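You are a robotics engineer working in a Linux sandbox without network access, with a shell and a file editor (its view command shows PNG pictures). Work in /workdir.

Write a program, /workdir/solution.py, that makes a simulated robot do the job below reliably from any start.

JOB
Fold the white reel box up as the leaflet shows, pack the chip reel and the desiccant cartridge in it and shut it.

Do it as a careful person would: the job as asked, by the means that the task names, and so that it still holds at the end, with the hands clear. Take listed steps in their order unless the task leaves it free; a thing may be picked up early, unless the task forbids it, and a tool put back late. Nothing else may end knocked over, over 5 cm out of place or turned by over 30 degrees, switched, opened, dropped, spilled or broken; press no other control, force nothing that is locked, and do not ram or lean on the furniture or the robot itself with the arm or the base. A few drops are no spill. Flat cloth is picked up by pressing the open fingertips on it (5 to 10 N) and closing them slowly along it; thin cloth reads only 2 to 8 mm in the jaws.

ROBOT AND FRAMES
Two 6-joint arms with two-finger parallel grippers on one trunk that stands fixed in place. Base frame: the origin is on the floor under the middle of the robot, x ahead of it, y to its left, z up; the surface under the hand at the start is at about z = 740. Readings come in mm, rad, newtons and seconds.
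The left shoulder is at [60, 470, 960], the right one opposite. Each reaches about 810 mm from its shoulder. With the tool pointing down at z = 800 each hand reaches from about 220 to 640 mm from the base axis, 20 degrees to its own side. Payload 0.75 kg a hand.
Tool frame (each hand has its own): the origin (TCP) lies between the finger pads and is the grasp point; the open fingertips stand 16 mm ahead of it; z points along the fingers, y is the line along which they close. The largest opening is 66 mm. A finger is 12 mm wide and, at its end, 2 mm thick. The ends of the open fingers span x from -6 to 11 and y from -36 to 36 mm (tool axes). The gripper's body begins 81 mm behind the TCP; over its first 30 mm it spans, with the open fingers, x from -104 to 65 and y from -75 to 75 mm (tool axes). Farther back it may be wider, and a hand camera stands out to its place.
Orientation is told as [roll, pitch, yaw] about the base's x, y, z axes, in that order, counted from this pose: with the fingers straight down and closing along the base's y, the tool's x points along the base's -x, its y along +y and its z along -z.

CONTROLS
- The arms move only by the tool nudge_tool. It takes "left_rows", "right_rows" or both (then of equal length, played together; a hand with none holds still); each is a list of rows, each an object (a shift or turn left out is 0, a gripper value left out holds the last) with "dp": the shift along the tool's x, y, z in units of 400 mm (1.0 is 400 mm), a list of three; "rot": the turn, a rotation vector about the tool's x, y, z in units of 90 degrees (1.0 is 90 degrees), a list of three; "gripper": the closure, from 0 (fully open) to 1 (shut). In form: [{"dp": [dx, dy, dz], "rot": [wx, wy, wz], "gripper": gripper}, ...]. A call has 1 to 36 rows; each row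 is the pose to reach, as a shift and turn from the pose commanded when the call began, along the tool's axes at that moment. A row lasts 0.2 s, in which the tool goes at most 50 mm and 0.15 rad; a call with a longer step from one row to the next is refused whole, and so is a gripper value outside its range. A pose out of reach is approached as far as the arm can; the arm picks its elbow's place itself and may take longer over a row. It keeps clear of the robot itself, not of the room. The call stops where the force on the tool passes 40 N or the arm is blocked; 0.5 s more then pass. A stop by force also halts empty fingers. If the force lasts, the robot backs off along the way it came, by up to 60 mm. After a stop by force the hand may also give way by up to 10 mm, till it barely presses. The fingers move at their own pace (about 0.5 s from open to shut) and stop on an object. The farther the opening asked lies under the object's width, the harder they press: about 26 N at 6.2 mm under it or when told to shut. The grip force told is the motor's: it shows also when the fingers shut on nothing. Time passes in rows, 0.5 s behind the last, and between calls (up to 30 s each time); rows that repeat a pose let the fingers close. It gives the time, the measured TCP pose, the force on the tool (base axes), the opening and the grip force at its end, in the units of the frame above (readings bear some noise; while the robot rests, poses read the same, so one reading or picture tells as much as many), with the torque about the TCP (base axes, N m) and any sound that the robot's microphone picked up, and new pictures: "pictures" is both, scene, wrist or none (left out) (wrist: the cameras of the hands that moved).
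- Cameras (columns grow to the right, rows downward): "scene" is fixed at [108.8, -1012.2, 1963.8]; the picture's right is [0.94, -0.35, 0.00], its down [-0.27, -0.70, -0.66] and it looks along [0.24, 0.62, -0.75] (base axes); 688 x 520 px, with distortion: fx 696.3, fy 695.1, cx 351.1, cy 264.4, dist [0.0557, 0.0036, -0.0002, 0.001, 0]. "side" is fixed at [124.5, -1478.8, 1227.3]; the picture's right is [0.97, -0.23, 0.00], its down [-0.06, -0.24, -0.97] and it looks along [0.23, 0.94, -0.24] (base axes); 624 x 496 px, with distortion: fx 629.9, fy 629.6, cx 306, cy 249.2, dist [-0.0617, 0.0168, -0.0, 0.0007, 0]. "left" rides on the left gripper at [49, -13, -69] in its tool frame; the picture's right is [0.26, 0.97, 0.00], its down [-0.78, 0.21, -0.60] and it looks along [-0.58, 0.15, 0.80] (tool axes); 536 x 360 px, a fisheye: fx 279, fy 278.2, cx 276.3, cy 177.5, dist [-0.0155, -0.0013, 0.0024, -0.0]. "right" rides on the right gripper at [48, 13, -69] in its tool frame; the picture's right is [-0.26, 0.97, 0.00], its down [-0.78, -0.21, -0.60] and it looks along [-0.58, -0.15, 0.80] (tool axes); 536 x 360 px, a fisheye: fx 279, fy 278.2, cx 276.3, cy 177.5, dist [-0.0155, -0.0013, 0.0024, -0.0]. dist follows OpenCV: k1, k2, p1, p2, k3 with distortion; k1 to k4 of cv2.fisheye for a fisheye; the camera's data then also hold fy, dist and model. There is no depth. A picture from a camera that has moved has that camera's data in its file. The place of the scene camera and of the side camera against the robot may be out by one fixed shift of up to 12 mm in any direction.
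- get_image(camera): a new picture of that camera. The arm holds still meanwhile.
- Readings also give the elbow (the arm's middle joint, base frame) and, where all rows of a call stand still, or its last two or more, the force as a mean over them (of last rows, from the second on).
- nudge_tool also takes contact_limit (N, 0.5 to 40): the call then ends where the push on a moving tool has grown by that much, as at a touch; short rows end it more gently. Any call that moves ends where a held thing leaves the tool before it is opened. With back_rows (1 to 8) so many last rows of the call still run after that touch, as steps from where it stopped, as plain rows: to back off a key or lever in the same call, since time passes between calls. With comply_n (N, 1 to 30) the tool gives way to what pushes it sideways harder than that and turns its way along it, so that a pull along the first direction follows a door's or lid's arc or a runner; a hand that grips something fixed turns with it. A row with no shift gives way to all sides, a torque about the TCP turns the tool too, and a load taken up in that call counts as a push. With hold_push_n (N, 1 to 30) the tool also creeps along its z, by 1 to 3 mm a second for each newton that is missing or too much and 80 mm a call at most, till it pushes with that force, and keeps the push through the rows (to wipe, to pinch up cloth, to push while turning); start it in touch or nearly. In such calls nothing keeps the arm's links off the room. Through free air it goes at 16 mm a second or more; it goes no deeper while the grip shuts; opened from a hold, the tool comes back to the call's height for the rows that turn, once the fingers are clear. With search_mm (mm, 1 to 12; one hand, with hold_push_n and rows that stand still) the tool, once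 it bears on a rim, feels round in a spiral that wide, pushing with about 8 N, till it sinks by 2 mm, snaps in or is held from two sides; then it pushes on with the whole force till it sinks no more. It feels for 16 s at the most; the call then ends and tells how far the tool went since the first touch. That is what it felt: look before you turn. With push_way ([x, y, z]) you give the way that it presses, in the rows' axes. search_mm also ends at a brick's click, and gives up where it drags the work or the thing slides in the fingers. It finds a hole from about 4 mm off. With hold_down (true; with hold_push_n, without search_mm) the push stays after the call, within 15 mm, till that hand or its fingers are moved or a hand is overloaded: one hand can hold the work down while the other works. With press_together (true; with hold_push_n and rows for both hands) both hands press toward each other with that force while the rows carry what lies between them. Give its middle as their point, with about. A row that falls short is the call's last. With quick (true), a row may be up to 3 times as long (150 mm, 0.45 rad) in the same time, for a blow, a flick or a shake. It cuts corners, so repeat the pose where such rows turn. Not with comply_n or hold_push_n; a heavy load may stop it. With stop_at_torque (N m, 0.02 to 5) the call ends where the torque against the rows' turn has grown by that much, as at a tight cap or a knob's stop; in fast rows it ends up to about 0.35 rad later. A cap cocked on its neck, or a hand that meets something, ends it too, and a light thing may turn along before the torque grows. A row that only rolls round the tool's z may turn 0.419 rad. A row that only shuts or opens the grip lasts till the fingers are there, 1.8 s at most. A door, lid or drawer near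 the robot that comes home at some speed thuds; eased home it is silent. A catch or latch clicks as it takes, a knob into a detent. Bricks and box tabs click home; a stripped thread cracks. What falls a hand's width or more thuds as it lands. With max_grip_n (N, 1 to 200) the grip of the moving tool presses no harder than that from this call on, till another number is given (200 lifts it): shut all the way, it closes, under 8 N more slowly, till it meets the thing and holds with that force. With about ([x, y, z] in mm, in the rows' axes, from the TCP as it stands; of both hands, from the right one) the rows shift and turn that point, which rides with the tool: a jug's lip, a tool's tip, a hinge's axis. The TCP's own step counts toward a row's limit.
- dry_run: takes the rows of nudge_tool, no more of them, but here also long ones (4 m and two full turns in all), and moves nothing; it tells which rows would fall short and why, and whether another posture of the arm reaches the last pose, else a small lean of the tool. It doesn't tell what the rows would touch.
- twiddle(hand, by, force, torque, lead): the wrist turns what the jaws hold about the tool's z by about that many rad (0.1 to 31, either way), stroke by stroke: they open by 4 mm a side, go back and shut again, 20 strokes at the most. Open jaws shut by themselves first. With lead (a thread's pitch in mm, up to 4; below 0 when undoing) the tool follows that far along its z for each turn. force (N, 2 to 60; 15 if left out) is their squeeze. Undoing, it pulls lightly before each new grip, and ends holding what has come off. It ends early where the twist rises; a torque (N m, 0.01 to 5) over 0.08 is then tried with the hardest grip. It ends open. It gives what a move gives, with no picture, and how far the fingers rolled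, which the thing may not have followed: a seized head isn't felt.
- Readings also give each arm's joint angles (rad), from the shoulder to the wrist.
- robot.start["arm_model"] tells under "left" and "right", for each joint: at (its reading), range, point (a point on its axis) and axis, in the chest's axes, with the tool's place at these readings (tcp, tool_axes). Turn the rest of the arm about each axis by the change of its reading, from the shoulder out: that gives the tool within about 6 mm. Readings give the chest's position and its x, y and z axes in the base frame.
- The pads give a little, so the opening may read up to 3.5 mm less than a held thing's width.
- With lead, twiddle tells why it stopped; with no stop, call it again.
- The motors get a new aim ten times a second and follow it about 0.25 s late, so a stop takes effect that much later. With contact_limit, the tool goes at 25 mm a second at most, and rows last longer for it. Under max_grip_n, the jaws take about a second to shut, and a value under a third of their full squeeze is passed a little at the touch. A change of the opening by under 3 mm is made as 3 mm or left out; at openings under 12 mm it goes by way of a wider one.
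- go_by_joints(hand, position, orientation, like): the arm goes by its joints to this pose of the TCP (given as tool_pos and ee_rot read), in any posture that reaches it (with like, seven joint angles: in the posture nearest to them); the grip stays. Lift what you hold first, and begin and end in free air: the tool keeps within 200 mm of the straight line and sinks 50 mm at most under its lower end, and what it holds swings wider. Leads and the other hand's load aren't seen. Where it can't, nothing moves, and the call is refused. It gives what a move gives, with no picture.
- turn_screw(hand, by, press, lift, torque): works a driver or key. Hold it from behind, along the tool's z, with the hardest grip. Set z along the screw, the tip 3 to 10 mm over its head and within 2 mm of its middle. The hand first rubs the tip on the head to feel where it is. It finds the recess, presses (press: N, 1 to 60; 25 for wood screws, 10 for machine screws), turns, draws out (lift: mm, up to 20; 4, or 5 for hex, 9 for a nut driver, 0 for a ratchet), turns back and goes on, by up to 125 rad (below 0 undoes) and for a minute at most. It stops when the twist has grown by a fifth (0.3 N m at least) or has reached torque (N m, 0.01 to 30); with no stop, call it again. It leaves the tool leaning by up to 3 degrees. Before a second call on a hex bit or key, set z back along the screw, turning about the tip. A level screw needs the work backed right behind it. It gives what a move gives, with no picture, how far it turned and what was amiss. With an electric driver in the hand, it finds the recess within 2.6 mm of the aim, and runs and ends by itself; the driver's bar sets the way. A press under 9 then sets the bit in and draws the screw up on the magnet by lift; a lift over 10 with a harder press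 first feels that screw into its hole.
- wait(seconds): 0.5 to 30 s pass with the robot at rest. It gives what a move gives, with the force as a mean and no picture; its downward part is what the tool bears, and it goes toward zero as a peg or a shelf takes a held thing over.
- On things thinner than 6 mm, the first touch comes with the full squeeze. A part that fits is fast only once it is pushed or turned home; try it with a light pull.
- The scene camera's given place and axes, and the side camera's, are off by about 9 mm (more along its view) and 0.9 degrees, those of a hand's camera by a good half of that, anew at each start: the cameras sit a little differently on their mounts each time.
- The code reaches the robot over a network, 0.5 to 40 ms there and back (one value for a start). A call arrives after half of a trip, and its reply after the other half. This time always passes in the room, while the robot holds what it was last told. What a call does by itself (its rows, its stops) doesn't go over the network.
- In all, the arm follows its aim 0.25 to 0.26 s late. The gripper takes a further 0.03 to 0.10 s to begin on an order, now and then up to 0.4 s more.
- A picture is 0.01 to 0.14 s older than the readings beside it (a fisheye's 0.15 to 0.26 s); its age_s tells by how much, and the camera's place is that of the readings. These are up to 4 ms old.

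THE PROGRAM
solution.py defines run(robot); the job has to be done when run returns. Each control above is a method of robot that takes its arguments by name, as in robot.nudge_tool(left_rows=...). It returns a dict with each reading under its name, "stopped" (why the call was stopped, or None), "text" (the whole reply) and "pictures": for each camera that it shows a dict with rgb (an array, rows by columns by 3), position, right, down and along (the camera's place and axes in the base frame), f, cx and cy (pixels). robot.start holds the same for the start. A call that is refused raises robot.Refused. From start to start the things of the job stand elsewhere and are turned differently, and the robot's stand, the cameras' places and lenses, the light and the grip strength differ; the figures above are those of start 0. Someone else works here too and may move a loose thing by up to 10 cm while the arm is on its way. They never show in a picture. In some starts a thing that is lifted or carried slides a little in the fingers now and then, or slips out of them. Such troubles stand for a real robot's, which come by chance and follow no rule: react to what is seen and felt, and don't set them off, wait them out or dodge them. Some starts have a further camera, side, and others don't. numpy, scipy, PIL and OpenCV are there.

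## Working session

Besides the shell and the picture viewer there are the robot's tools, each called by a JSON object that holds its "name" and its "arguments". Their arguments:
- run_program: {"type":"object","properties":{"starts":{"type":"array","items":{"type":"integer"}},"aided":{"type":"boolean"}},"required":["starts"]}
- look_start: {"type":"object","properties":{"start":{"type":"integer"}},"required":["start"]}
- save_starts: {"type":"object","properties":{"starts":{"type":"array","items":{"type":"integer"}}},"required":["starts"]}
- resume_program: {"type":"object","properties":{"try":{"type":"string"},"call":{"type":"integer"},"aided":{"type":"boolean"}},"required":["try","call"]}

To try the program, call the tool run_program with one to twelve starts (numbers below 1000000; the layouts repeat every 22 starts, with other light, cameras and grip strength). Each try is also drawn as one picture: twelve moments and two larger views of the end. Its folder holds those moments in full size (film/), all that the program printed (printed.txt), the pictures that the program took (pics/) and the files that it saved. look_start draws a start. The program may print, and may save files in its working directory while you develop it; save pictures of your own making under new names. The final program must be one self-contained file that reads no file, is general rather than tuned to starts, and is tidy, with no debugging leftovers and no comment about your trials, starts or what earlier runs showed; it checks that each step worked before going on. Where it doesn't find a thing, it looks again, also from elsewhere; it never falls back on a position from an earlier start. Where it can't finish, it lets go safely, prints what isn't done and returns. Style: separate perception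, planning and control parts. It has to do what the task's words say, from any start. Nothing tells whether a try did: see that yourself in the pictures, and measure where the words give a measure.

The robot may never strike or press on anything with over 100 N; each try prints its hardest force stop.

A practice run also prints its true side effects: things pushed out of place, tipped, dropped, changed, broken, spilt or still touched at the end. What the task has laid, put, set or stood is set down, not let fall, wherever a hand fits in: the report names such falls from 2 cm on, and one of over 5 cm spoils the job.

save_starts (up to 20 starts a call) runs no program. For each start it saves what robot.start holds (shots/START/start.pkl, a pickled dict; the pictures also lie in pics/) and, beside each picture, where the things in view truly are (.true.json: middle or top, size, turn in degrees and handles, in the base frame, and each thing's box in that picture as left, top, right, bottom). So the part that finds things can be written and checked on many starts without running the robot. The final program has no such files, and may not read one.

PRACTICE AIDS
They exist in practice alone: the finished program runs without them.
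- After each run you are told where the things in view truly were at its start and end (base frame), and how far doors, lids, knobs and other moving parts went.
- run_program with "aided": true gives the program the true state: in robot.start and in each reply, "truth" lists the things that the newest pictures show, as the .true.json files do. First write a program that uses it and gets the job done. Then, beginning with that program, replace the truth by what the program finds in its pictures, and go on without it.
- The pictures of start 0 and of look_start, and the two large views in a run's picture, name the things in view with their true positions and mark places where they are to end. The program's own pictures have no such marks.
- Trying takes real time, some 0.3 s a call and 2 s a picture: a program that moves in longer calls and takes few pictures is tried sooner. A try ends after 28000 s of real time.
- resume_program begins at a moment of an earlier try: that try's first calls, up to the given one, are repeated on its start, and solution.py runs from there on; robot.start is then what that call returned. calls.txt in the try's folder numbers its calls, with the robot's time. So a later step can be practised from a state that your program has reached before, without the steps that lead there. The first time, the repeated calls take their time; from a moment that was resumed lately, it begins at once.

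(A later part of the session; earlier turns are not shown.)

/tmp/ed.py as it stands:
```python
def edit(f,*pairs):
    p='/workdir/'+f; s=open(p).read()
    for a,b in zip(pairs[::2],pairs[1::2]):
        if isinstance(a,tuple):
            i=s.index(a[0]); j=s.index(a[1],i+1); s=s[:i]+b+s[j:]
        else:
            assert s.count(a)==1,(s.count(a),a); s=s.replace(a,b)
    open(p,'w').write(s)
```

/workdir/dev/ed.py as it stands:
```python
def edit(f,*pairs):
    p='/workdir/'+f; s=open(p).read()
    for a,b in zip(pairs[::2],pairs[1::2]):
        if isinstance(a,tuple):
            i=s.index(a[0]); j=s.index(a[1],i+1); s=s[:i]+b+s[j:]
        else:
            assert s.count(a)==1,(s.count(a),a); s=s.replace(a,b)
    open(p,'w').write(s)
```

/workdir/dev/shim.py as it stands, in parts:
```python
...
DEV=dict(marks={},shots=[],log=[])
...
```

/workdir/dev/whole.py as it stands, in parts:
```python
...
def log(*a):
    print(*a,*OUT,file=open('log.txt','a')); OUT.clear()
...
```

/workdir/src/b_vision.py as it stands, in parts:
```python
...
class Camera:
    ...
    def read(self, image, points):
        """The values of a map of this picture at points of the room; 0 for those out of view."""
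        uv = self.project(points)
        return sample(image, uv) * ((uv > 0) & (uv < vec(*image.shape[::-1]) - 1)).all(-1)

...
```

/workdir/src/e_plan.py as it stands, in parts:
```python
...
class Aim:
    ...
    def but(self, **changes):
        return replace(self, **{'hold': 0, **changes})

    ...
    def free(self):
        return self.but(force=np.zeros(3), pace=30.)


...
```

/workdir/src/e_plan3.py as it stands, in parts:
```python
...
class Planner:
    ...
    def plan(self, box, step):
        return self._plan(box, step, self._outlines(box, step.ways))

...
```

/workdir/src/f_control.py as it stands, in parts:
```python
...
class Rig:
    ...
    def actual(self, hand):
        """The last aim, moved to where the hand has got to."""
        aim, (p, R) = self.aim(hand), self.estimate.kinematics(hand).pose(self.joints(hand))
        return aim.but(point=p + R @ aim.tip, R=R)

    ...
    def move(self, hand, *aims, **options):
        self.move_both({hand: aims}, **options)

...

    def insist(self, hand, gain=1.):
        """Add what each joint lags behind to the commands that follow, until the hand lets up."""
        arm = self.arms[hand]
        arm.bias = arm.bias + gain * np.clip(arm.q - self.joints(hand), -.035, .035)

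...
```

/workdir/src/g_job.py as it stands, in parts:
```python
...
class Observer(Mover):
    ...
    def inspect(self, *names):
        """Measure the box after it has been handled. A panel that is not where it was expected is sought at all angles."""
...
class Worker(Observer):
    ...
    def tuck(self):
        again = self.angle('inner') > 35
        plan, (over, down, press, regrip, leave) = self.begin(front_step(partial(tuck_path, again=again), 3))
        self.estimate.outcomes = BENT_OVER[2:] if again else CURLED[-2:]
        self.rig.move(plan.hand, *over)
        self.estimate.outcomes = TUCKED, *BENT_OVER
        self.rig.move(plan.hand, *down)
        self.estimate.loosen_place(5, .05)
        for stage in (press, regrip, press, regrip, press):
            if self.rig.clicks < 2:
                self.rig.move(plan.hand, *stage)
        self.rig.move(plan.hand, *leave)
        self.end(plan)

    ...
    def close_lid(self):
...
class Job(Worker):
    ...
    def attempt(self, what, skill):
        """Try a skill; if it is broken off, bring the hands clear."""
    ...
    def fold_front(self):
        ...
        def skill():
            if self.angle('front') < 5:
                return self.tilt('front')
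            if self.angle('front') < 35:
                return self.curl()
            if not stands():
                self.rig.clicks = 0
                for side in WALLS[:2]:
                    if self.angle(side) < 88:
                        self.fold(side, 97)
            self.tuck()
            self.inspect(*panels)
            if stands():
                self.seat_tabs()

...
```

```bash
cd /workdir && cat src/[a-y]_*.py > solution.py && python3 -m py_compile solution.py && wc solution.py && cat dev/shim.py dev/free.py dev/whole.py dev/t1.py dev/slow.py dev/t3.py dev/tab.py
```

```text
  2658  16113 134267 solution.py
import pickle, base64, traceback
np.set_printoptions(suppress=True, precision=1, linewidth=200)
class Count:
    def __init__(s,robot,n=0): s._r=robot; s.n=n; s.start=robot.start; s.Refused=robot.Refused; s.T={}; s.new=set(); s.note(robot.start)
    def note(s,r):
        s.new=set()
        for t in r.get('truth',[]): n=t['name'].replace('white reel box','').strip(); s.T[n]=t; s.new.add(n)
        return r
    def __getattr__(s,k):
        f=getattr(s._r,k)
        def call(**a):
            s.n+=1; r=f(**a); open('texts.txt','a').write('#%d %s %s\n%s\n'%(s.n,k,{x:len(v) if isinstance(v,list) else v for x,v in a.items()},r.get('text','')[:1500])); return s.note(r)
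        return call
TN={'side+':'right side','side-':'left side','back ear+':'right back ear','back ear-':'left back ear','front ear+':'right front ear','front ear-':'left front ear','front':'front wall','top':'wall top','inner':'inner wall','back':'back wall','lid':'lid','wing+':'right lid wing','wing-':'left lid wing','flap':'lid flap'}
DEV=dict(marks={},shots=[],log=[])
def true_box():
    r=DEV['robot']; b=r.T['']; c=vec(*b['centre']); y=np.radians(b['yaw'])
    if 'lid' in r.new and 'back wall' in r.T:
        d=vec(*r.T['back wall' if abs(r.T['back wall']['now'])>2 else 'lid']['pivot'])-c; y2=np.arctan2(d[1],d[0])-np.pi/2
        if abs(wrap(y2-y))<0.012: y=y+wrap(y2-y)/2
    return Box(c[0],c[1],y,{k:r.T[v]['now'] for k,v in TN.items() if v in r.T})
def say(*names):
    r=DEV['robot']; b=r.T.get('')
    if b is None: return ''
    return '[%d %d y%d%s '%(*b['centre'][:2],b['yaw'],' TILT%s z%d'%(b['tilt'],b['centre'][2]) if b['tilt'] else '')+' '.join('%s=%s%s'%(n,r.T[TN[n]]['now'] if TN[n] in r.T else '','' if TN[n] in r.new else '?') for n in names)+']'
def mark(name,job):
    r=job.rig.robot; job.rig.robot=None; reading=job.rig.reading; job.rig.reading={k:v for k,v in reading.items() if k not in('pictures','text','truth')}
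    for m,_ in job.rig.mounts.values(): m.rgb=None
    DEV['marks'][name]=dict(n=r.n,T=dict(r.T),job=freeze(job),step=DEV.get('step',0)); job.rig.robot=r; job.rig.reading=reading
    pickle.dump(DEV['marks'],open('marks.pkl','wb'))
def freeze(o):
    if type(o).__name__ in globals() and hasattr(o,'__dict__') and type(o) is globals()[type(o).__name__]: return ('@obj',type(o).__name__,id(o),freeze(o.__dict__))
    if isinstance(o,dict): return {k:freeze(v) for k,v in o.items()}
    if isinstance(o,(list,tuple)): return type(o)(freeze(v) for v in o)
    return o.copy() if isinstance(o,np.ndarray) else o
def thaw(o,memo):
    if isinstance(o,tuple) and len(o)==4 and isinstance(o[0],str) and o[0]=='@obj':
        if o[2] not in memo: memo[o[2]]=object.__new__(globals()[o[1]]); memo[o[2]].__dict__.update(thaw(o[3],memo))
        return memo[o[2]]
    if isinstance(o,dict): return {k:thaw(v,memo) for k,v in o.items()}
    if isinstance(o,(list,tuple)): return type(o)(thaw(v,memo) for v in o)
    return o
_play0=Rig._play
def _play(s,commands,options):
    _play0(s,commands,options)
    for h in commands:
        a=s.arms[h]; DEV['log'].append(dict(h=h,cmd=a.command.copy(),q=a.q.copy(),rub=a.rub.copy(),meas=s.joints(h),force=a.aim.force,z=a.aim.point[2],F=s.reading[h+'_ft_force'],M=s.reading[h+'_moment'],n=s.robot.n))
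Rig._play=_play
_shot0=Rig.shot
def _shot(s,source):
    sh=_shot0(s,source); r=s.robot; cam=dict(sh.camera.__dict__); cam['rgb']=cv2.imencode('.png',cam['rgb'])[1]
    tb=true_box() if '' in r.T else None
    DEV['shots'].append(dict(n=r.n,source=source,cam=cam,q=sh.q,x=s.estimate.x.copy(),P=s.estimate.P.copy(),T={k:v for k,v in r.T.items()},new=set(r.new),true=tb and (tb.origin,tb.yaw,tb.angles))); return sh
Rig.shot=_shot
def run(robot):
    st=pickle.loads(base64.b64decode(STATE)) if 'STATE' in globals() else None
    r=DEV['robot']=Count(robot,st['n'] if st else 0); job=None
    if st:
        r.T={**st['T'],**r.T}; job=thaw(st['job'],{}); job.rig.robot=r; job.rig.reading=robot.start; job.estimate.__dict__.setdefault('outcomes',()); DEV['step']=st['step']
    try: trial(r,job)
    except Exception: print(' < '.join('%s:%d'%(f.name,f.lineno) for f in traceback.extract_tb(__import__('sys').exc_info()[2])[:0:-1] if f.name[0]!='_'),traceback.format_exc().splitlines()[-1][:200])
    pickle.dump((DEV['shots'],DEV['log']),open('rec.pkl','wb'))
SYNC=False
import time
OUT=[]; WATCH=[]; SYNC=globals().get('SYNC',True)
def log(*a):
    print(*a,*OUT,file=open('log.txt','a')); OUT.clear()
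def aided(): return '' in DEV['robot'].T and not DEV.get('fake')
def place_err(job):
    if not aided(): return ''
    t=true_box(); e=job.box; return 'E(%.0f,%.0f,%.1f)'%(*(e.origin-t.origin)[:2],np.degrees(wrap(e.yaw-t.yaw)))
def angles(job,names):
    r=DEV['robot']; return ' '.join('%s=%.0f~%.0f/%s%s'%(n,job.angle(n),job.estimate.angle_spread(n),r.T[TN[n]]['now'] if TN[n] in r.T else '','' if TN[n] in r.new else '?') for n in names)
def wrapped(cls,name):
    def deco(f):
        old=getattr(cls,name); setattr(cls,name,lambda s,*a,**k:f(old,s,*a,**k))
    return deco
@wrapped(Count,'note')
def _(old,s,r):
    t=r.get('text','') if hasattr(r,'get') else ''
    for m in re.findall(r'click|thud|crack|out of reach|held thing',t): OUT.append('<%s>'%m)
    if hasattr(r,'get') and r.get('stopped') and 'held' not in r['stopped']: OUT.append('<STOP %s>'%r['stopped'][:50])
    return old(s,r)
@wrapped(Estimate,'update')
def _(old,s,shot,*a,**k):
    f=old(s,shot,*a,**k)
    if s is DEV['job'].estimate and shot is not None: OUT.append('%s%d:%s'%(shot.source[0],len(DEV['shots'])-1,'%.2f'%f.share() if f else 'X'))
    return f
@wrapped(Worker,'begin')
def _(old,s,step,*a,**k):
    p,st=old(s,step,*a,**k); OUT.append('{%.2f %s %s %s}'%(p.ease,p.hand[0],''.join('%s%s'%(k[0],v) for k,v in p.way.path.keywords.items() if k in('along','finger','swing','lean','heading')),place_err(s))); return p,st
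def skill(name):
    @wrapped(Worker,name)
    def _(old,s,*a,**k):
        r=DEV['robot']; top=not DEV.get('depth'); DEV['depth']=DEV.get('depth',0)+1
        if OUT: log('  ')
        if top and name!='lay': mark(str(r.n),s)
        head='#%d t%.0f %s %s'%(r.n,s.rig.reading['clock'],name,' '.join(str(x) if not isinstance(x,float) else '%.0f'%x for x in a if isinstance(x,(str,int,float))))
        if name in('carry','drag'): head+=' to %.0f %.0f %.0f'%(*a[-1][:2],np.degrees(a[-1][2]))
        try: return old(s,*a,**k)
        except Exception as e: OUT.append('!!%s'%e); raise
        finally: DEV['depth']-=1; log(head)
for n in 'carry drag roll tilt fold turn_ear curl tuck seat_tabs raise_lid lay_in transfer nudge_reel close_lid'.split(): skill(n)
@wrapped(Observer,'inspect')
def _(old,s,*names,**k):
    try: return old(s,*names,**k)
    finally:
        line='   => '+angles(s,names)+' '+place_err(s)+say()
        if aided():
            t=true_box(); r=DEV['robot']
            for n in HINGES:
                d=abs(t.angles[n]-s.angle(n))
                if TN[n] in r.new and d>(4 if n in names else 6):
                    line+=' OFF %s %.0f/%.0f'%(n,s.angle(n),t.angles[n])
                    if SYNC: s.estimate.expect_angle(n,t.angles[n],2)
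            if SYNC and (np.linalg.norm(t.origin-s.box.origin)>15 or abs(wrap(t.yaw-s.box.yaw))>.06): line+=' OFF place'; s.estimate.expect_place(*t.origin[:2],s.box.yaw+wrap(t.yaw-s.box.yaw),4,.02)
        log(line)
@wrapped(Observer,'get_bearings')
def _(old,s):
    v=old(s); T=DEV['robot'].T; log('bearings',place_err(s),say(),'edge',s.planner.edge*vec(1,100))
    for n,k in(('reel','chip reel'),('cartridge','desiccant cartridge'),('leaflet','box leaflet')):
        log('  ',n,s.things[n]*vec(1,1,57.3),*((T[k]['centre'],T[k]['yaw']) if k in T else ()))
    return v
_fs=fit_site
def fit_site(v,sh,site,sp):
    r=_fs(v,sh,site,sp)
    if len(v)<3: OUT.append('fit(%.0f,%.0f,%.0f q%.2f)'%(*(r[0]-site)*vec(1,1,57),r[1].max()))
    return r
@wrapped(Observer,'seen_in_box')
def _(old,s,name):
    r=old(s,name); T=DEV['robot'].T; k='chip reel' if name=='reel' else 'desiccant cartridge'
    log('   => in box',r,*((true_box().local(vec(*T[k]['centre'])).round(),) if aided() else ())); return r
def steps_of(job):
    return list(job.steps().values())
def trial(robot,job):
    job=DEV['job']=job or Job(robot); t=time.process_time()
    try:
        for DEV['step'],step in list(enumerate(steps_of(job)))[DEV.get('step',0):globals().get('LAST',99)]: step()
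    finally: log('END #%d t%.0f cpu%.0f'%(robot.n,job.rig.reading['clock'],time.process_time()-t),angles(job,HINGES)); print('step',DEV['step'])
SLOW=('tuck_path',); SHOW=('front','top','inner','front ear+','front ear-','side+','side-')
def trial(robot,job):
    DEV['job']=job; job.tuck()
# logs the true angles after each aim of the working hand
SHOW=globals().get('SHOW',('front','top','inner'))
def peek(job,tag='',h=None):
    r=DEV['robot']; r.get_image(camera='scene')
    if any(TN[n] not in r.new for n in SHOW[:3]): r.get_image(camera=DEV.get('hand','right'))
    h=h or DEV.get('hand','right'); rd=job.rig.reading
    print(tag,' '.join('%.0f%s'%(r.T[TN[n]]['now'],'') for n in SHOW),'at',true_box().local(job.rig.actual(h).point)[1:].round(),'w',job.rig.width(h),'lag',(job.rig.lag(h)@job.box.R).round(),'o',job.box.local(job.rig.actual(other(h)).point)[1:].round(),'F',np.round(rd[h+'_ft_force']),np.round(rd[other(h)+'_ft_force']),place_err(job),file=open('peek.txt','a'))
@wrapped(Rig,'move')
def _(old,s,hand,*aims,**k):
    if not DEV.get('slow') or hand!=DEV['hand'] and not globals().get('BOTH'): return old(s,hand,*aims,**k)
    for i,a in enumerate(aims): old(s,hand,a,**k); peek(DEV['job'],hand[0]+str(i),hand)
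@wrapped(Worker,'begin')
def _(old,s,step,*a,**k):
    DEV['slow']=False; p,st=old(s,step,*a,**k); DEV['slow']=p.way.path.func.__name__ in SLOW; DEV['hand']=p.hand; return p,st
class Done(Exception): pass
@wrapped(Worker,'end')
def _(old,s,plan):
    was=DEV.get('slow'); DEV['slow']=False; old(s,plan)
    if was: peek(s,'end'); raise Done()

@wrapped(Rig,'move')
def _(old,s,hand,*aims,**k):
    old(s,hand,*aims,**k)
    if DEV.get('slow') and hand==DEV['hand']: tab(DEV['job'],len(aims),hand)
@wrapped(Worker,'begin')
def _(old,s,step,*a,**k):
    DEV['slow']=False; p,st=old(s,step,*a,**k); DEV['slow']='tuck' in p.way.path.func.__name__; DEV['hand']=p.hand; return p,st
def trial(robot,job):
    DEV['job']=job; job.rig.clicks=0; job.tuck()
def tab(job,tag,h):
    r=DEV['robot']; r.get_image(camera='scene')
    if any(TN[n] not in r.new for n in('front','top','inner')): r.get_image(camera=h)
    f,t,i=(r.T[TN[n]]['now'] for n in('front','top','inner')); a=np.radians(np.cumsum([f,t,i])); L=vec(51.1,6.5,52)
    print(tag,f,t,i,''.join('?' for n in('front','top','inner') if TN[n] not in r.new),'tab v%.1f z%.1f'%(-111.6-L@np.cos(a),L@np.sin(a)+.8),'w',job.rig.width(h),'g',job.rig.reading[h+'_gripper_force'],'lag',(job.rig.lag(h)@job.box.R).round(),'c',job.rig.clicks,file=open('peek.txt','a'))
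```

{"name": "run_program", "arguments": {"starts": [28]}}

```text
start 28: the program ran to its end; ended at 1950 s after 786 calls; force stops 2, the hardest at 40 N; side effects: none; picture: runs/123_start28/film.png
truly, at the start (base frame, mm): white reel box middle [459.0, -12.0, 741.0], turned -5.0 degrees; chip reel middle [393.0, -392.0, 835.0], turned -12.0 degrees; white reel box inside top [459.0, -11.0, 743.0], turned -5.0 degrees; desiccant cartridge middle [471.0, 480.0, 748.0], turned 122.0 degrees; white reel box wall top middle [443.0, -178.0, 741.0], turned to -0.0 degrees (shut 90.0, open 0.0); white reel box inner wall middle [441.0, -206.0, 741.0], turned to 0.0 degrees (shut 90.0, open 0.0); white reel box front wall middle [446.0, -149.0, 741.0], turned to -0.0 degrees (shut 90.0, open 0.0); white reel box left front ear middle [315.0, -137.0, 741.0], turned to 0.0 degrees (shut 90.0, open 0.0); white reel box right front ear middle [577.0, -162.0, 741.0], turned to 0.0 degrees (shut 90.0, open 0.0); reel holder middle [392.0, -392.0, 761.0], turned -102.0 degrees; white reel box left side middle [327.0, 0.0, 741.0], turned to 0.0 degrees (shut 90.0, open 0.0); white reel box left back ear middle [341.0, 136.0, 741.0], turned to 0.0 degrees (shut 90.0, open 0.0); white reel box right side middle [591.0, -25.0, 741.0], turned to 0.0 degrees (shut 90.0, open 0.0); white reel box left lid wing middle [363.0, 271.0, 741.0], turned to 0.0 degrees (shut 90.0, open 0.0); white reel box back wall middle [472.0, 124.0, 741.0], turned to -0.0 degrees (shut 90.0, open 0.0); white reel box lid middle [485.0, 256.0, 741.0], turned to 0.0 degrees (shut 90.0, open 0.0)
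truly, at the end (base frame, mm): white reel box middle [408.0, -14.0, 741.0], turned 2.0 degrees; chip reel middle [408.0, -7.0, 752.0], turned -46.0 degrees; white reel box inside top [408.0, -12.0, 743.0], turned 2.0 degrees; desiccant cartridge middle [409.0, -12.0, 770.0], turned -88.0 degrees; reel holder middle [392.0, -392.0, 761.0], turned -102.0 degrees; white reel box wall top middle [412.0, -122.0, 793.0], turned to 87.6 degrees (shut 90.0, open 0.0); white reel box front wall middle [412.0, -126.0, 767.0], turned to 89.4 degrees (shut 90.0, open 0.0); white reel box left front ear middle [335.0, -125.0, 767.0], turned to 89.6 degrees (shut 90.0, open 0.0); white reel box inner wall middle [412.0, -119.0, 768.0], turned to 91.6 degrees (shut 90.0, open 0.0); white reel box lid flap middle [412.0, -114.0, 765.0], turned to 85.7 degrees (shut 90.0, open 0.0); white reel box back wall middle [404.0, 99.0, 767.0], turned to 87.6 degrees (shut 90.0, open 0.0); white reel box left back ear middle [327.0, 92.0, 767.0], turned to 89.5 degrees (shut 90.0, open 0.0); white reel box right back ear middle [482.0, 97.0, 767.0], turned to 89.5 degrees (shut 90.0, open 0.0)
truly, parts that move: white reel box wall top turns from 90 (shut) to 0 (open) degrees: -0 at the start, -0.1 to 98.1 on the way, 87.6 at the end; white reel box inner wall turns from 90 (shut) to 0 (open) degrees: 0 at the start, 0 to 110 on the way, 91.6 at the end; white reel box front wall turns from 90 (shut) to 0 (open) degrees: -0 at the start, -0 to 90.6 on the way, 89.4 at the end; white reel box left front ear turns from 90 (shut) to 0 (open) degrees: 0 at the start, -64.1 to 149.9 on the way, 89.6 at the end; white reel box right front ear turns from 90 (shut) to 0 (open) degrees: 0 at the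 start, -64.1 to 149.6 on the way, 89.6 at the end; white reel box left side turns from 90 (shut) to 0 (open) degrees: 0 at the start, 0 to 156.3 on the way, 89.9 at the end; white reel box left back ear turns from 90 (shut) to 0 (open) degrees: 0 at the start, -64 to 146.9 on the way, 89.5 at the end; white reel box right side turns from 90 (shut) to 0 (open) degrees: 0 at the start, 0 to 157.5 on the way, 90.5 at the end
folding back ear-: stopped in row 10 (right hand): the force on the tool passed its limit at 40 N (the readings are from after the stop); the commanded pose is now the measured one
folding back ear-: stopped in row 10 (right hand): the force on the tool passed its limit at 40 N (the readings are from after the stop); the commanded pose is now the measured one
The box is folded, packed and shut.
```

View /workdir/runs/123_start28/film.png

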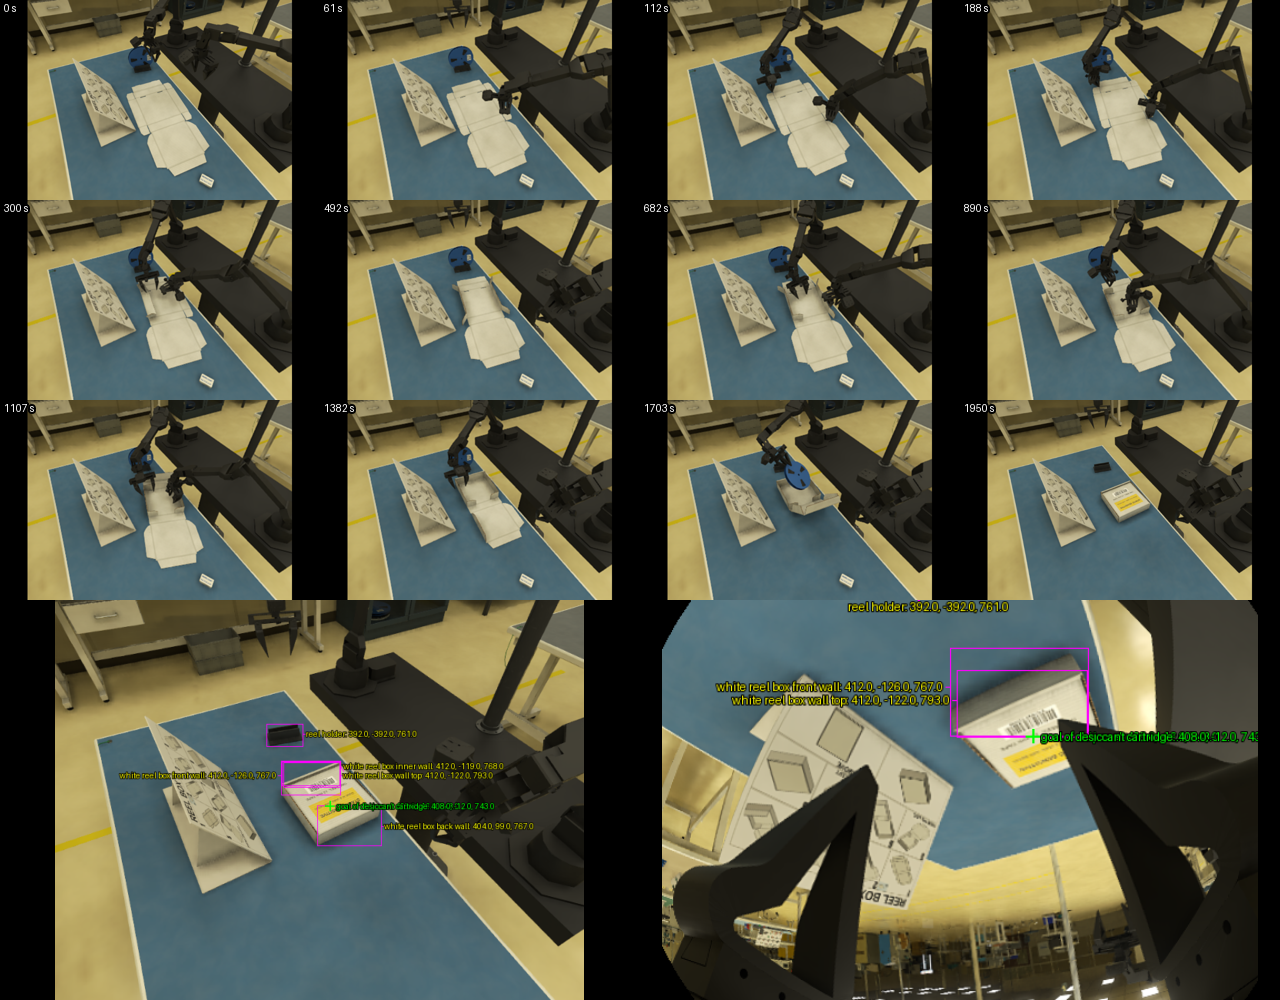

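```bash
cd /workdir && ls runs/123_start28 runs/122_start28; grep -n -i "stop" runs/123_start28/calls.txt | head; python3 dev/lg.py '122_start28' | cut -c1-220 | head -80; cat dev/tx.py
```

```text
runs/122_start28:
calls.txt
film
film.png
log.txt
marks.pkl
pics
printed.txt
rec.pkl
solution.py
texts.txt

runs/123_start28:
calls.txt
film
film.png
pics
printed.txt
solution.py
===== 122_start28
#56 drag to 428 -35 -12
#56 roll side+ {0.64 l a40f1s0} => 5/4?
#95 roll side+ {0.64 l a40f1s0} => 9/8?
#115 fold side+ 151 18 {0.90 r a-85f1s24l8} => 95/94?
#139 tilt side- {0.75 r a-70f-1s15} => 8/6?
#157 fold side- 151 18 {0.39 l a85f1s-12l14} => 82/81?
#178 fold side- 157 18 {0.24 l a85f1s0l14} => 96/95? => {1.00 r a0f1s0}
#200 carry to 410 -10 -12
#200 ear bE+ 147 {0.67 l h315l20f-1} => 88/88?
#234 ear bE- 147 {1.00 l h225l10f-1} => 87/86
#257 ear fE+ 147 {1.00 r h0l0f1} => 86/87 => {1.00 l a0f1s0}
#280 carry to 410 -35 -5
#280 ear fE- 147 {0.70 r h135l20f1} => 85/87 => {1.00 l a0f1s0}
#314 carry to 410 15 -12
#314 tilt front {0.49 l a60f1s15} => 12/10 -1/0 -1/0 => {1.00 l a0f1s0}
#343 carry to 428 -10 -19
#343 curl {0.69 r f1s-24} => 44/47 39/31 -0/1
#372 fold side+ 97 {0.76 r a-85f1s24l14}
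#385 tuck {0.74 r f1s12} <c> <c> <STOP r2 force> !!47N => 89/89 85/80 94/98
#409 tilt wing+ {0.25 r a-20f1s-15} => 11/10 => {1.00 r a0f1s0}
#427 carry to 405 -130 -4
#427 fold wing+ 149 12 {0.45 l a280f-1s-24l8} => 93/93
#459 tilt wing- {0.64 r a-20f-1s0} => 8/9 => r79:X => {0.87 r a0f1s0}
#477 carry to 387 -180 -11
#477 fold wing- 149 12 {0.47 l a280f-1s-12l14} => 85/86
#517 fold wing- 150 12 {0.45 l a280f-1s-12l14} => 91/92 => {0.96 r a0f1s0}
#537 carry to 405 -105 -4 => r91:X
#537 tilt flap r93:X r94:X {0.52 r a0f-1s15} => 8/8
#576 fold flap 124 0 {0.34 l a0f1s0l14} => 63/63 => bE+=87/87? => bE-=87/86?
#602 raise_lid {0.35 l a-40f1s0} => back=37/36? lid=7/8
#625 transfer reel fit(-1,-2,0 q0.43)
#625 lay_in reel => => in box [-8 7] [-8. 9. 12.] fit(-8,8,-0 q0.66)
#640 nudge_reel 135 11 3 {1.00 r h135f1} => => in box [-2 1] [-2. 3. 12.] fit(-2,2,-0 q0.63) => {1.00 r a0f1s0}
#651 carry to 400 -10 -0
#662 transfer cartridge fit(-0,0,0 q0.77)
#651 lay_in cartridge => => in box [ 0 -0. ] [ 1. 0. 30.] fit(6,10,-0 q0.14) fit(1,-0,44 q0.76) fit(1,-0,-1 q0.76) fit(1,-0,-45 q0.76)
#675 close_lid {0.74 r l21} => 94/94? E(-3,1,-0)
END #699 cpu72 si
# usage: tx.py RUN_startN from to [hand]: the readings of calls, in the box's frame
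import sys,re,pickle,numpy as np
d='/workdir/runs/'+sys.argv[1]; lo,hi=int(sys.argv[2]),int(sys.argv[3]); h=sys.argv[4] if len(sys.argv)>4 else 'right'
for b in re.split(r'\n(?=#\d+ )','\n'+open(d+'/texts.txt').read())[1:]:
    n=int(re.match(r'#(\d+)',b)[1])
    if lo<=n<=hi and 'nudge' in b.split('\n')[0]:
        g=lambda k:(re.search(k+r':? ?(\[[^\]]*\]|[-\d.]+)',b) or [0,''])[1]
        print(n,b.split('\n')[0].split(' ',2)[2].replace('_rows','').replace("'",''),'w',g(h+'_gripper_width'),'p',g(h+'_tool_pos'),'F',g(h+'_ft_force'),'click'*b.count('click'),(re.search(r'stopped in row \d+|held thing',b) or [''])[0])
```

```bash
cd /workdir && python3 dev/tx.py 122_start28 390 402 right; grep -A12 -m1 "passed its limit" runs/122_start28/texts.txt | cut -c1-420 | head -14; for s in 26 30 31 33; do echo $s; n=$(grep -E "^#[0-9]+ t[0-9]+ tuck" runs/122_start$s/log.txt | head -1 | sed 's/#\([0-9]*\).*/\1/'); python3 dev/tx.py 122_start$s $n $((n+45)) right | grep -B2 -A1 "stopped" | head -4; done
```

```text
390 {left: 4} w 66.0 p [365.0, -207.6, 854.6] F [2.0, 0.4, 3.6]  
391 {left: 3} w 66.0 p [365.0, -207.6, 854.6] F [2.2, 0.2, 4.1]  
394 {right: 2} w 40.0 p [364.4, -207.3, 854.0] F [1.6, 1.3, 2.1]  
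395 {right: 36} w 40.2 p [392.3, -124.5, 798.0] F [-10.0, -9.4, 28.5]  
396 {right: 3} w 29.0 p [395.8, -111.8, 788.0] F [-3.7, -3.7, 11.6]  
397 {right: 29} w 8.2 p [397.5, -113.2, 761.1] F [15.0, 15.3, -14.9]  
398 {right: 26} w 8.2 p [397.7, -112.8, 759.0] F [0.9, 0.6, 22.7] clickclick 
399 {right: 12} w 21.8 p [398.1, -116.3, 758.5] F [2.6, 1.7, -1.7]  stopped in row 2
400 {left: 10} w 15.8 p [397.5, -115.3, 758.1] F [-3.9, -2.9, 0.9]  
401 {right: 10} w 46.8 p [399.7, -111.2, 827.8] F [0.4, 0.6, -6.0]  
402 {left: 27} w 46.8 p [399.9, -111.5, 827.8] F [1.1, 0.1, -5.7]  
stopped in row 2 (right hand): the force on the tool passed its limit at 47 N (the readings are from after the stop); the commanded pose is now the measured one
#400 nudge_tool {'left_rows': 10}
clock: 995.9
left_tool_pos: [434.2, 43.5, 829.7]
left_ee_rot: [-0.026, 0.283, 1.782]
left_ft_force: [9.4, -10.5, -4.5]
left_moment: [-0.2, -0.12, 0.06]
left_gripper_width: 65.8
left_gripper_force: 0.0
left_joint angles: [0.806, 0.724, 0.0, 1.272, 0.161, 0.894, 2.506]
left_elbow: [228.3, 294.2, 1145.0]
right_tool_pos: [397.5, -115.3, 758.1]
right_ee_rot: [-0.021, 0.199, -0.271]
26
586 {right: 29} w 8.3 p [390.2, -138.7, 758.6] F [6.9, 6.6, -14.1]  
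587 {right: 26} w 8.3 p [390.6, -138.7, 757.4] F [-0.9, -0.9, 23.3] clickclick 
588 {right: 12} w 16.7 p [390.9, -141.7, 756.7] F [2.5, 3.3, -1.9]  stopped in row 2
589 {left: 10} w 15.7 p [391.0, -140.4, 756.6] F [2.8, 1.9, 2.5]  
30
436 {right: 15} w 8.2 p [398.9, -135.7, 763.0] F [14.8, 12.6, -4.6]  
437 {right: 26} w 8.4 p [399.0, -136.1, 762.4] F [-3.4, -3.7, 23.8]  
438 {right: 15} w 21.6 p [396.9, -138.7, 755.9] F [3.6, 3.2, 3.9]  stopped in row 2
439 {left: 10} w 21.8 p [396.8, -138.6, 756.0] F [3.7, 2.6, 4.5]  
31
432 {right: 15} w 8.4 p [417.1, -140.1, 768.2] F [6.7, 7.1, -4.4]  
433 {right: 26} w 8.4 p [417.4, -140.2, 767.7] F [-4.6, -3.3, 27.5] clickclick 
434 {right: 12} w 29.4 p [414.4, -145.1, 758.2] F [1.5, 0.9, 6.4]  stopped in row 2
435 {left: 10} w 26.6 p [414.2, -143.6, 758.4] F [0.6, 0.6, 3.4]  
33
423 {right: 29} w 8.3 p [385.5, -84.3, 765.7] F [12.4, 13.6, -12.6]  
424 {right: 26} w 8.3 p [385.5, -84.2, 764.3] F [-4.8, -3.6, 19.8]  
425 {right: 15} w 18.4 p [384.7, -87.5, 763.8] F [2.8, 4.5, -0.2]  stopped in row 1
426 {left: 10} w 15.1 p [384.7, -86.0, 764.0] F [0.2, -0.4, 2.4]  
```

```bash
cd /workdir && cat > /tmp/e.py <<'EOF'
exec(open('/workdir/dev/ed.py').read())
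edit('src/f_control.py', '''    def insist(self, hand, gain=1.):''', '''    def relax(self, hand):
        """Stop pushing, and stay where the hand has got to."""
        self.move(hand, self.actual(hand).free().but(hold=2))

    def insist(self, hand, gain=1.):''')
edit('src/g_job.py', '''        for stage in (press, regrip, press, regrip, press):
            if self.rig.clicks < 2:
                self.rig.move(plan.hand, *stage)
''', '''        for stage in (press, regrip + press, regrip + press):
            if self.rig.clicks < 2:
                self.rig.move(plan.hand, *stage)
                self.rig.relax(plan.hand)
''', '''            self.tuck()
            self.inspect(*panels)
''', '''            self.attempt('tucking the inner wall in', self.tuck)
            self.inspect(*panels)
''')
EOF
python3 /tmp/e.py; python3 dev/lg.py '122_start36' 600 900 | cut -c1-260; python3 dev/tx.py 122_start36 714 740 left; python3 dev/lg.py '122_start26' 700 900 | cut -c1-260;  python3 dev/tx.py 122_start26 804 822 left
```

```text
===== 122_start36
#626 fold flap 124 0 {0.68 l a0f1s0l14} => 65/62 => bE+=88/87 => bE-=87/85
#652 raise_lid {0.35 l a-40f1s0} => back=37/35? lid=8/8
#675 transfer reel fit(-3,-1,-1 q0.35)
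#675 lay_in reel => => in box [6 0] [ 7. 1. 12.] fit(7,-1,-0 q0.51) => {1.00 r a0f1s-20}
#690 carry to 400 -10 -0
#701 transfer cartridge fit(-2,1,2 q0.74)
#690 lay_in cartridge => => in box [ 0 -0] [ 2. 1. 30.] fit(-9,10,-0 q0.35) fit(1,-0,45 q0.61) fit(1,-0,1 q0.62) fit(1,-0,-44 q0.62)
#714 close_lid {0.61 r l21} <STOP l5 force> !!40N => 7/26 E(-10,12,2) OFF back 35/75 OFF lid 7/26
END #726 cpu81 si
714 {left: 26} w 65.7 p [393.9, 373.9, 1074.4] F [8.9, -1.7, 2.7]  
715 {left: 13} w 65.7 p [407.5, 356.6, 873.7] F [1.1, -0.7, 2.1]  
716 {right: 10} w 65.7 p [407.7, 356.4, 873.7] F [1.1, -0.3, 2.5]  
719 {right: 2} w 65.7 p [407.7, 356.4, 873.7] F [1.0, -0.9, 2.4]  
720 {right: 6} w 65.7 p [407.7, 356.4, 873.7] F [1.0, 0.3, 3.6]  
721 {left: 36} w 65.9 p [414.0, 100.5, 820.8] F [0.1, 1.8, -3.7]  
722 {left: 5} w 65.9 p [426.9, 92.6, 831.3] F [9.0, -4.8, 0.9]  stopped in row 5
723 {right: 10} w 65.9 p [426.8, 92.8, 831.1] F [8.5, -4.6, 0.5]  
724 {left: 10} w 65.7 p [437.3, 117.5, 893.8] F [1.5, -1.2, -5.7]  
725 {right: 9} w 65.7 p [437.3, 117.5, 893.9] F [1.7, -0.8, -6.1]  
===== 122_start26
#716 fold flap 124 0 {0.85 l a0f1s0l14} => 63/62 => bE+=86/86 => bE-=89/88
#742 raise_lid {0.35 l a-40f1s0} => back=36/35? lid=9/8 => {1.00 r a0f1s-20}
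#765 carry to 400 -35 -0
#776 transfer reel fit(-2,1,-0 q0.40)
#765 lay_in reel => => in box [-1 1] [-1. 2. 12.] fit(-1,2,-0 q0.49)
#791 transfer cartridge fit(-0,1,0 q0.76)
#791 lay_in cartridge => => in box [-1 -1] [-1. -1. 30.] fit(-2,-1,-60 q0.73) fit(-2,-1,75 q0.73) fit(-2,-1,30 q0.73) fit(-2,-1,-15 q0.73)
#804 close_lid {0.71 r l21} !!the lid does not go down => 14/16
#822 close_lid {0.71 r l21} <STOP l3 force> !!40N => 16/16
#840 close_lid {0.71 r l21} !!the lid does not go down => 18/18
#858 close_lid {0.76 r l21} <STOP l2 force> !!40N => 21/17
#876 close_lid {0.62 r l21} !!the lid does not go down => 18/18
END #894 cpu117 s
804 {left: 25} w 65.9 p [387.4, 376.0, 1072.5] F [7.3, -1.2, 0.9]  
805 {left: 14} w 65.9 p [399.2, 332.8, 873.4] F [2.2, 0.8, 3.2]  
806 {right: 10} w 65.9 p [399.3, 332.7, 873.3] F [1.2, 0.2, 1.7]  
809 {right: 2} w 65.9 p [399.3, 332.7, 873.3] F [1.8, -0.4, 3.5]  
810 {right: 6} w 65.9 p [399.3, 332.7, 873.3] F [1.2, 1.1, 2.9]  
811 {left: 36} w 65.9 p [403.3, 79.4, 820.2] F [1.0, 2.4, -4.4]  
812 {left: 5} w 65.0 p [422.2, 67.5, 832.9] F [-15.9, 23.8, 26.5]  
813 {right: 9} w 65.3 p [422.6, 66.9, 832.9] F [-12.7, 21.8, 26.9]  
814 {left: 15} w 65.9 p [401.0, 334.6, 871.3] F [-7.0, -1.4, 3.3]  
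815 {left: 10} w 65.9 p [401.5, 371.2, 918.3] F [-0.3, -1.3, -6.0]  
816 {right: 10} w 65.9 p [401.3, 371.2, 918.4] F [-0.9, -0.9, -6.5]  
817 {left: 14} w 65.9 p [388.1, 376.7, 1072.0] F [1.2, 1.1, -3.8]  
818 {right: 7} w 65.9 p [388.2, 377.2, 1072.3] F [2.2, 0.5, -3.7]  
819 {left: 26} w 65.9 p [399.9, 103.2, 1052.0] F [-8.5, 8.7, -3.4]  
822 {left: 26} w 65.9 p [389.0, 376.9, 1072.3] F [8.4, -1.3, 3.2]  
```

```bash
cd /workdir && cat > dev/t4.py <<'EOF'
SLOW=('flap_path',); SHOW=('back','lid','flap','wing-','wing+','side-','side+','back ear-','back ear+'); BOTH=1
def trial(robot,job):
    DEV['job']=job; job.close_lid()
EOF
cat dev/pk; dev/mk "free whole t4 slow" 122_start36 714
```

```text
#!/bin/bash
cat $(ls -d /workdir/runs/* | tail -1)/peek.txt | sed 's/\. / /g; s/\.\]/]/g; s/  */ /g; s/\[ /[/g' | head -${1:-30}
call 714
```

{"name": "resume_program", "arguments": {"try": "122_start36", "call": 714, "aided": true}}

```text
start 36: the program ran to its end; ended at 1796 s after 28 calls; force stops 1, the hardest at 40 N; side effects: ship box front is still touched; ship box lid is still touched; picture: runs/124_start36/film.png
truly, at the start (base frame, mm): white reel box middle [421.0, -126.0, 741.0], turned 24.0 degrees; chip reel middle [582.0, -443.0, 835.0], turned 31.0 degrees; white reel box inside top [420.0, -125.0, 743.0], turned 24.0 degrees; desiccant cartridge middle [267.0, 421.0, 748.0], turned 91.0 degrees; white reel box lid middle [312.0, 120.0, 741.0], turned to 0.0 degrees (shut 90.0, open 0.0); white reel box back wall middle [366.0, -1.0, 741.0], turned to -0.0 degrees (shut 90.0, open 0.0); white reel box right lid wing middle [423.0, 173.0, 741.0], turned to 0.0 degrees (shut 90.0, open 0.0); white reel box right back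 ear middle [487.0, 52.0, 741.0], turned to 0.0 degrees (shut 90.0, open 0.0); white reel box left lid wing middle [199.0, 74.0, 741.0], turned to 0.0 degrees (shut 90.0, open 0.0); white reel box left back ear middle [245.0, -54.0, 741.0], turned to 0.0 degrees (shut 90.0, open 0.0); white reel box lid flap middle [261.0, 237.0, 741.0], turned to 0.0 degrees (shut 90.0, open 0.0); white reel box right side middle [542.0, -73.0, 741.0], turned to 0.0 degrees (shut 90.0, open 0.0); white reel box left side middle [300.0, -180.0, 741.0], turned to 0.0 degrees (shut 90.0, open 0.0); box leaflet middle [718.0, -44.0, 873.0], turned -85.0 degrees; white reel box front wall middle [476.0, -252.0, 741.0], turned to -0.0 degrees (shut 90.0, open 0.0); white reel box right front ear middle [597.0, -199.0, 741.0], turned to -0.0 degrees (shut 90.0, open 0.0)
truly, at the end (base frame, mm): white reel box middle [417.0, -24.0, 741.0], turned -1.0 degrees; chip reel middle [425.0, -7.0, 752.0], turned -45.0 degrees; white reel box inside top [417.0, -22.0, 743.0], turned -1.0 degrees; desiccant cartridge middle [418.0, -21.0, 770.0], turned 89.0 degrees; white reel box wall top middle [415.0, -132.0, 793.0], turned to 87.0 degrees (shut 90.0, open 0.0); white reel box front wall middle [415.0, -135.0, 767.0], turned to 89.5 degrees (shut 90.0, open 0.0); white reel box inner wall middle [415.0, -128.0, 768.0], turned to 92.2 degrees (shut 90.0, open 0.0); white reel box back wall middle [420.0, 88.0, 767.0], turned to 90.9 degrees (shut 90.0, open 0.0); white reel box left front ear middle [338.0, -130.0, 767.0], turned to 89.6 degrees (shut 90.0, open 0.0); white reel box lid middle [418.0, 18.0, 874.0], turned to 39.4 degrees (shut 90.0, open 0.0); white reel box right back ear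 middle [497.0, 77.0, 766.0], turned to 101.0 degrees (shut 90.0, open 0.0); white reel box left back ear middle [341.0, 81.0, 767.0], turned to 101.0 degrees (shut 90.0, open 0.0); white reel box right lid wing middle [521.0, -2.0, 864.0], turned to 86.9 degrees (shut 90.0, open 0.0); white reel box left lid wing middle [317.0, 3.0, 864.0], turned to 93.9 degrees (shut 90.0, open 0.0); white reel box right side middle [523.0, -26.0, 767.0], turned to 91.2 degrees (shut 90.0, open 0.0); white reel box left side middle [311.0, -21.0, 767.0], turned to 90.7 degrees (shut 90.0, open 0.0)
truly, parts that move: white reel box lid turns from 90 (shut) to 0 (open) degrees: 0 at the start, -5.5 to 40.1 on the way, 39.4 at the end; white reel box back wall turns from 90 (shut) to 0 (open) degrees: -0 at the start, -3.6 to 90.9 on the way, 90.9 at the end; white reel box right lid wing turns from 90 (shut) to 0 (open) degrees: 0 at the start, 0 to 148.1 on the way, 86.9 at the end; white reel box right back ear turns from 90 (shut) to 0 (open) degrees: 0 at the start, -65 to 148.8 on the way, 101 at the end; white reel box left lid wing turns from 90 (shut) to 0 (open) degrees: 0 at the start, 0 to 156.9 on the way, 93.9 at the end; white reel box left back ear turns from 90 (shut) to 0 (open) degrees: 0 at the start, -77.4 to 148.1 on the way, 101 at the end; white reel box lid flap turns from 90 (shut) to 0 (open) degrees: 0 at the start, -0.5 to 126.3 on the way, 60 at the end; white reel box right side turns from 90 (shut) to 0 (open) degrees: 0 at the start, 0 to 157.9 on the way, 91.2 at the end
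move_both:1954 < move:1940 < <lambda>:2740 < close_lid:2518 < <lambda>:2740 < trial:2806 <run_path>.Stopped: stopped in row 2 (left hand): the force on the tool passed its limit at 40 N (the readings are from after the stop); the commanded pose is now the measured one
```

```bash
cd /workdir && dev/pk; sed -n '/^CARD/,/^def _lineage/p' src/a_geom.py | head -70; ls runs/124_start36/pics | tail -4
```

```text
r0 34 8 60 94 88 91 91 87 88 at [-121 34] w 50.0 lag [2 -0 2] o [345 163] F [-6 -3 4] [1 -0 3] E(-5,2,-0.0)
r1 34 8 60 94 88 91 91 87 88 at [-114 34] w 50.0 lag [0 1 2] o [345 163] F [-7 -6 3] [1 0 3] E(-5,2,-0.0)
l0 34 8 60 94 88 91 91 87 88 at [280 137] w 65.7 lag [2 -1 2] o [-116 34] F [-7 0 4] [-7 -6 4] E(-5,2,-0.0)
l1 63 11 60 94 88 91 91 87 89 at [173 172] w 65.7 lag [-1 -1 -0] o [-116 34] F [0 1 -6] [-7 -5 4] E(-5,2,-0.0)
l2 87 14 60 94 88 91 91 90 90 at [102 129] w 65.7 lag [1 -0 2] o [-116 34] F [-7 5 5] [-6 -5 4] E(-5,2,-0.0)
l3 90 32 60 94 88 91 91 90 90 at [85 100] w 65.9 lag [-3 -2 0] o [-116 34] F [-5 5 5] [-6 -5 4] E(-5,2,-0.0)
l4 90 40 60 94 88 91 91 90 90 at [80 94] w 65.7 lag [-4 -6 -2] o [-116 34] F [-2 5 0] [-6 -5 3] E(-6,3,0.2)
l5 91 40 60 94 88 91 91 93 94 at [79 93] w 65.7 lag [-9 -9 -10] o [-120 34] F [-14 18 19] [-5 -7 4] E(-10,7,1.0)
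CARD = 3.
INNER_FACE, FRONT_EDGE = 103.6, 221.
SIDE_U, EAR_V, WALL_V, WALL, LID_V, FLAP_V, WING_U = 106.5, 108.2, 111.6, 51.6, 162.5, 375.6, 102.


def _mirror(outline):
    return [(-u, v) for u, v in outline][::-1]


def _symmetric(half):
    return half + _mirror(half)


_SIDE = [(SIDE_U, -EAR_V), (158.1, -EAR_V), (158.1, EAR_V), (SIDE_U, EAR_V)]
_BACK_EAR = [(109.5, EAR_V), (156.3, EAR_V), (156.3, 147.5), (146.3, 166.5), (109.5, 166.5)]
_FRONT_EAR = [(109.5, -169.5), (146.3, -169.5), (156.3, -150.5), (156.3, -EAR_V), (109.5, -EAR_V)]
_WING = [(WING_U, 167), (113, 171.5), (124, 181.5), (136, 197), (145.5, 215), (145.5, 352), (WING_U, 369)]
_INNER = [(43, -221), (45, -224), (73, -224), (75, -221), (102, -221), (104, -169.2)]

# name: parent, a point on the crease, direction away from the crease, outline; all on the flat blank
PANELS = {
    'base': (None, None, None, _symmetric([(SIDE_U, -WALL_V), (SIDE_U, WALL_V)])),
    'side+': ('base', (SIDE_U, 0), (1, 0), _SIDE),
    'side-': ('base', (-SIDE_U, 0), (-1, 0), _mirror(_SIDE)),
    'back ear+': ('side+', (0, EAR_V), (0, 1), _BACK_EAR),
    'back ear-': ('side-', (0, EAR_V), (0, 1), _mirror(_BACK_EAR)),
    'front ear+': ('side+', (0, -EAR_V), (0, -1), _FRONT_EAR),
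    'front ear-': ('side-', (0, -EAR_V), (0, -1), _mirror(_FRONT_EAR)),
    'front': ('base', (0, -WALL_V), (0, -1), _symmetric([(108, -162.7), (108, -WALL_V)])),
    'top': ('front', (0, -162.7), (0, -1), _symmetric([(104.3, -169.2), (104.3, -162.7)])),
    'inner': ('top', (0, -169.2), (0, -1), _symmetric(_INNER)),
    'back': ('base', (0, WALL_V), (0, 1), _symmetric([(108, WALL_V), (108, LID_V)])),
    'lid': ('back', (0, LID_V), (0, 1), _symmetric([(WING_U, LID_V), (WING_U, FLAP_V)])),
    'wing+': ('lid', (WING_U, 0), (1, 0), _WING),
    'wing-': ('lid', (-WING_U, 0), (-1, 0), _mirror(_WING)),
    'flap': ('lid', (0, FLAP_V), (0, 1), _symmetric([(99, FLAP_V), (86, 418.5)])),
}
NAMES = list(PANELS)
HINGES = NAMES[1:]


def _lineage(name):
804_scene.json
804_scene.png
805_right.json
805_right.png
```

```bash
cd /workdir && cat > dev/wingan.py <<'EOF'
import sys,glob,pickle,re
for d in sorted(glob.glob('/workdir/runs/'+sys.argv[1])):
    try: L=open(d+'/log.txt').read(); M=pickle.load(open(d+'/marks.pkl','rb'))
    except Exception: continue
    for m in re.finditer(r'#(\d+) t\d+ close_lid(.*)\n(.*)',L):
        if m[1] not in M: continue
        T=M[m[1]]['T']; g=lambda k:T[k]['now']
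        print(d.split('/')[-1],m[1],'w+ %s s+ %s | w- %s s- %s | flap %s'%(g('right lid wing'),g('right side'),g('left lid wing'),g('left side'),g('lid flap')),'FAIL' if '!!' in m[2] else 'ok'); break
EOF
python3 dev/wingan.py '1[0-2]*'
```

```text
100_start0 767 w+ 91.6 s+ 89.1 | w- 80.9 s- 90.1 | flap 57.9 FAIL
100_start1 692 w+ 87.5 s+ 90.9 | w- 80.4 s- 89.7 | flap 55.9 FAIL
100_start6 672 w+ 90.5 s+ 90.5 | w- 85.3 s- 89.1 | flap 57.9 FAIL
106_start6 672 w+ 90.5 s+ 90.5 | w- 85.3 s- 89.1 | flap 57.9 FAIL
107_start6 672 w+ 90.5 s+ 90.5 | w- 85.3 s- 89.1 | flap 57.9 FAIL
108_start6 698 w+ 90.3 s+ 90.5 | w- 87.8 s- 89.6 | flap 61.7 FAIL
109_start22 628 w+ 90.9 s+ 90.8 | w- 88.7 s- 90.7 | flap 59.4 ok
109_start23 564 w+ 92.8 s+ 91.2 | w- 89.6 s- 89.8 | flap 59.2 ok
109_start25 623 w+ 91.8 s+ 91.3 | w- 89.2 s- 90.8 | flap 58.4 ok
109_start29 661 w+ 91.3 s+ 90.3 | w- 40.8 s- 91.0 | flap 61.5 ok
109_start34 685 w+ 93.2 s+ 89.0 | w- 89.9 s- 91.0 | flap 56.4 ok
109_start40 797 w+ 91.8 s+ 90.3 | w- 89.7 s- 89.9 | flap 58.3 ok
109_start43 631 w+ 94.2 s+ 90.6 | w- 88.9 s- 89.8 | flap 56.8 ok
122_start26 804 w+ 90.5 s+ 90.9 | w- 88.1 s- 91.4 | flap 59.0 FAIL
122_start28 675 w+ 93.0 s+ 91.1 | w- 92.3 s- 90.9 | flap 59.7 ok
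122_start30 704 w+ 92.9 s+ 91.1 | w- 91.5 s- 89.4 | flap 57.4 ok
122_start31 670 w+ 94.4 s+ 90.5 | w- 90.6 s- 91.0 | flap 56.9 ok
122_start32 795 w+ 90.7 s+ 91.1 | w- 91.2 s- 91.0 | flap 58.4 ok
122_start33 717 w+ 89.6 s+ 91.5 | w- 92.0 s- 90.1 | flap 57.3 ok
122_start36 714 w+ 88.2 s+ 91.4 | w- 94.0 s- 90.7 | flap 60.0 FAIL
122_start37 720 w+ 88.5 s+ 90.3 | w- 87.1 s- 90.0 | flap 59.3 ok
122_start39 606 w+ 92.0 s+ 90.2 | w- 87.0 s- 90.3 | flap 60.0 ok
122_start42 839 w+ 92.0 s+ 90.7 | w- 95.0 s- 90.7 | flap 59.7 ok
124_start36 714 w+ 88.2 s+ 91.4 | w- 94.0 s- 90.7 | flap 60.0 FAIL
```

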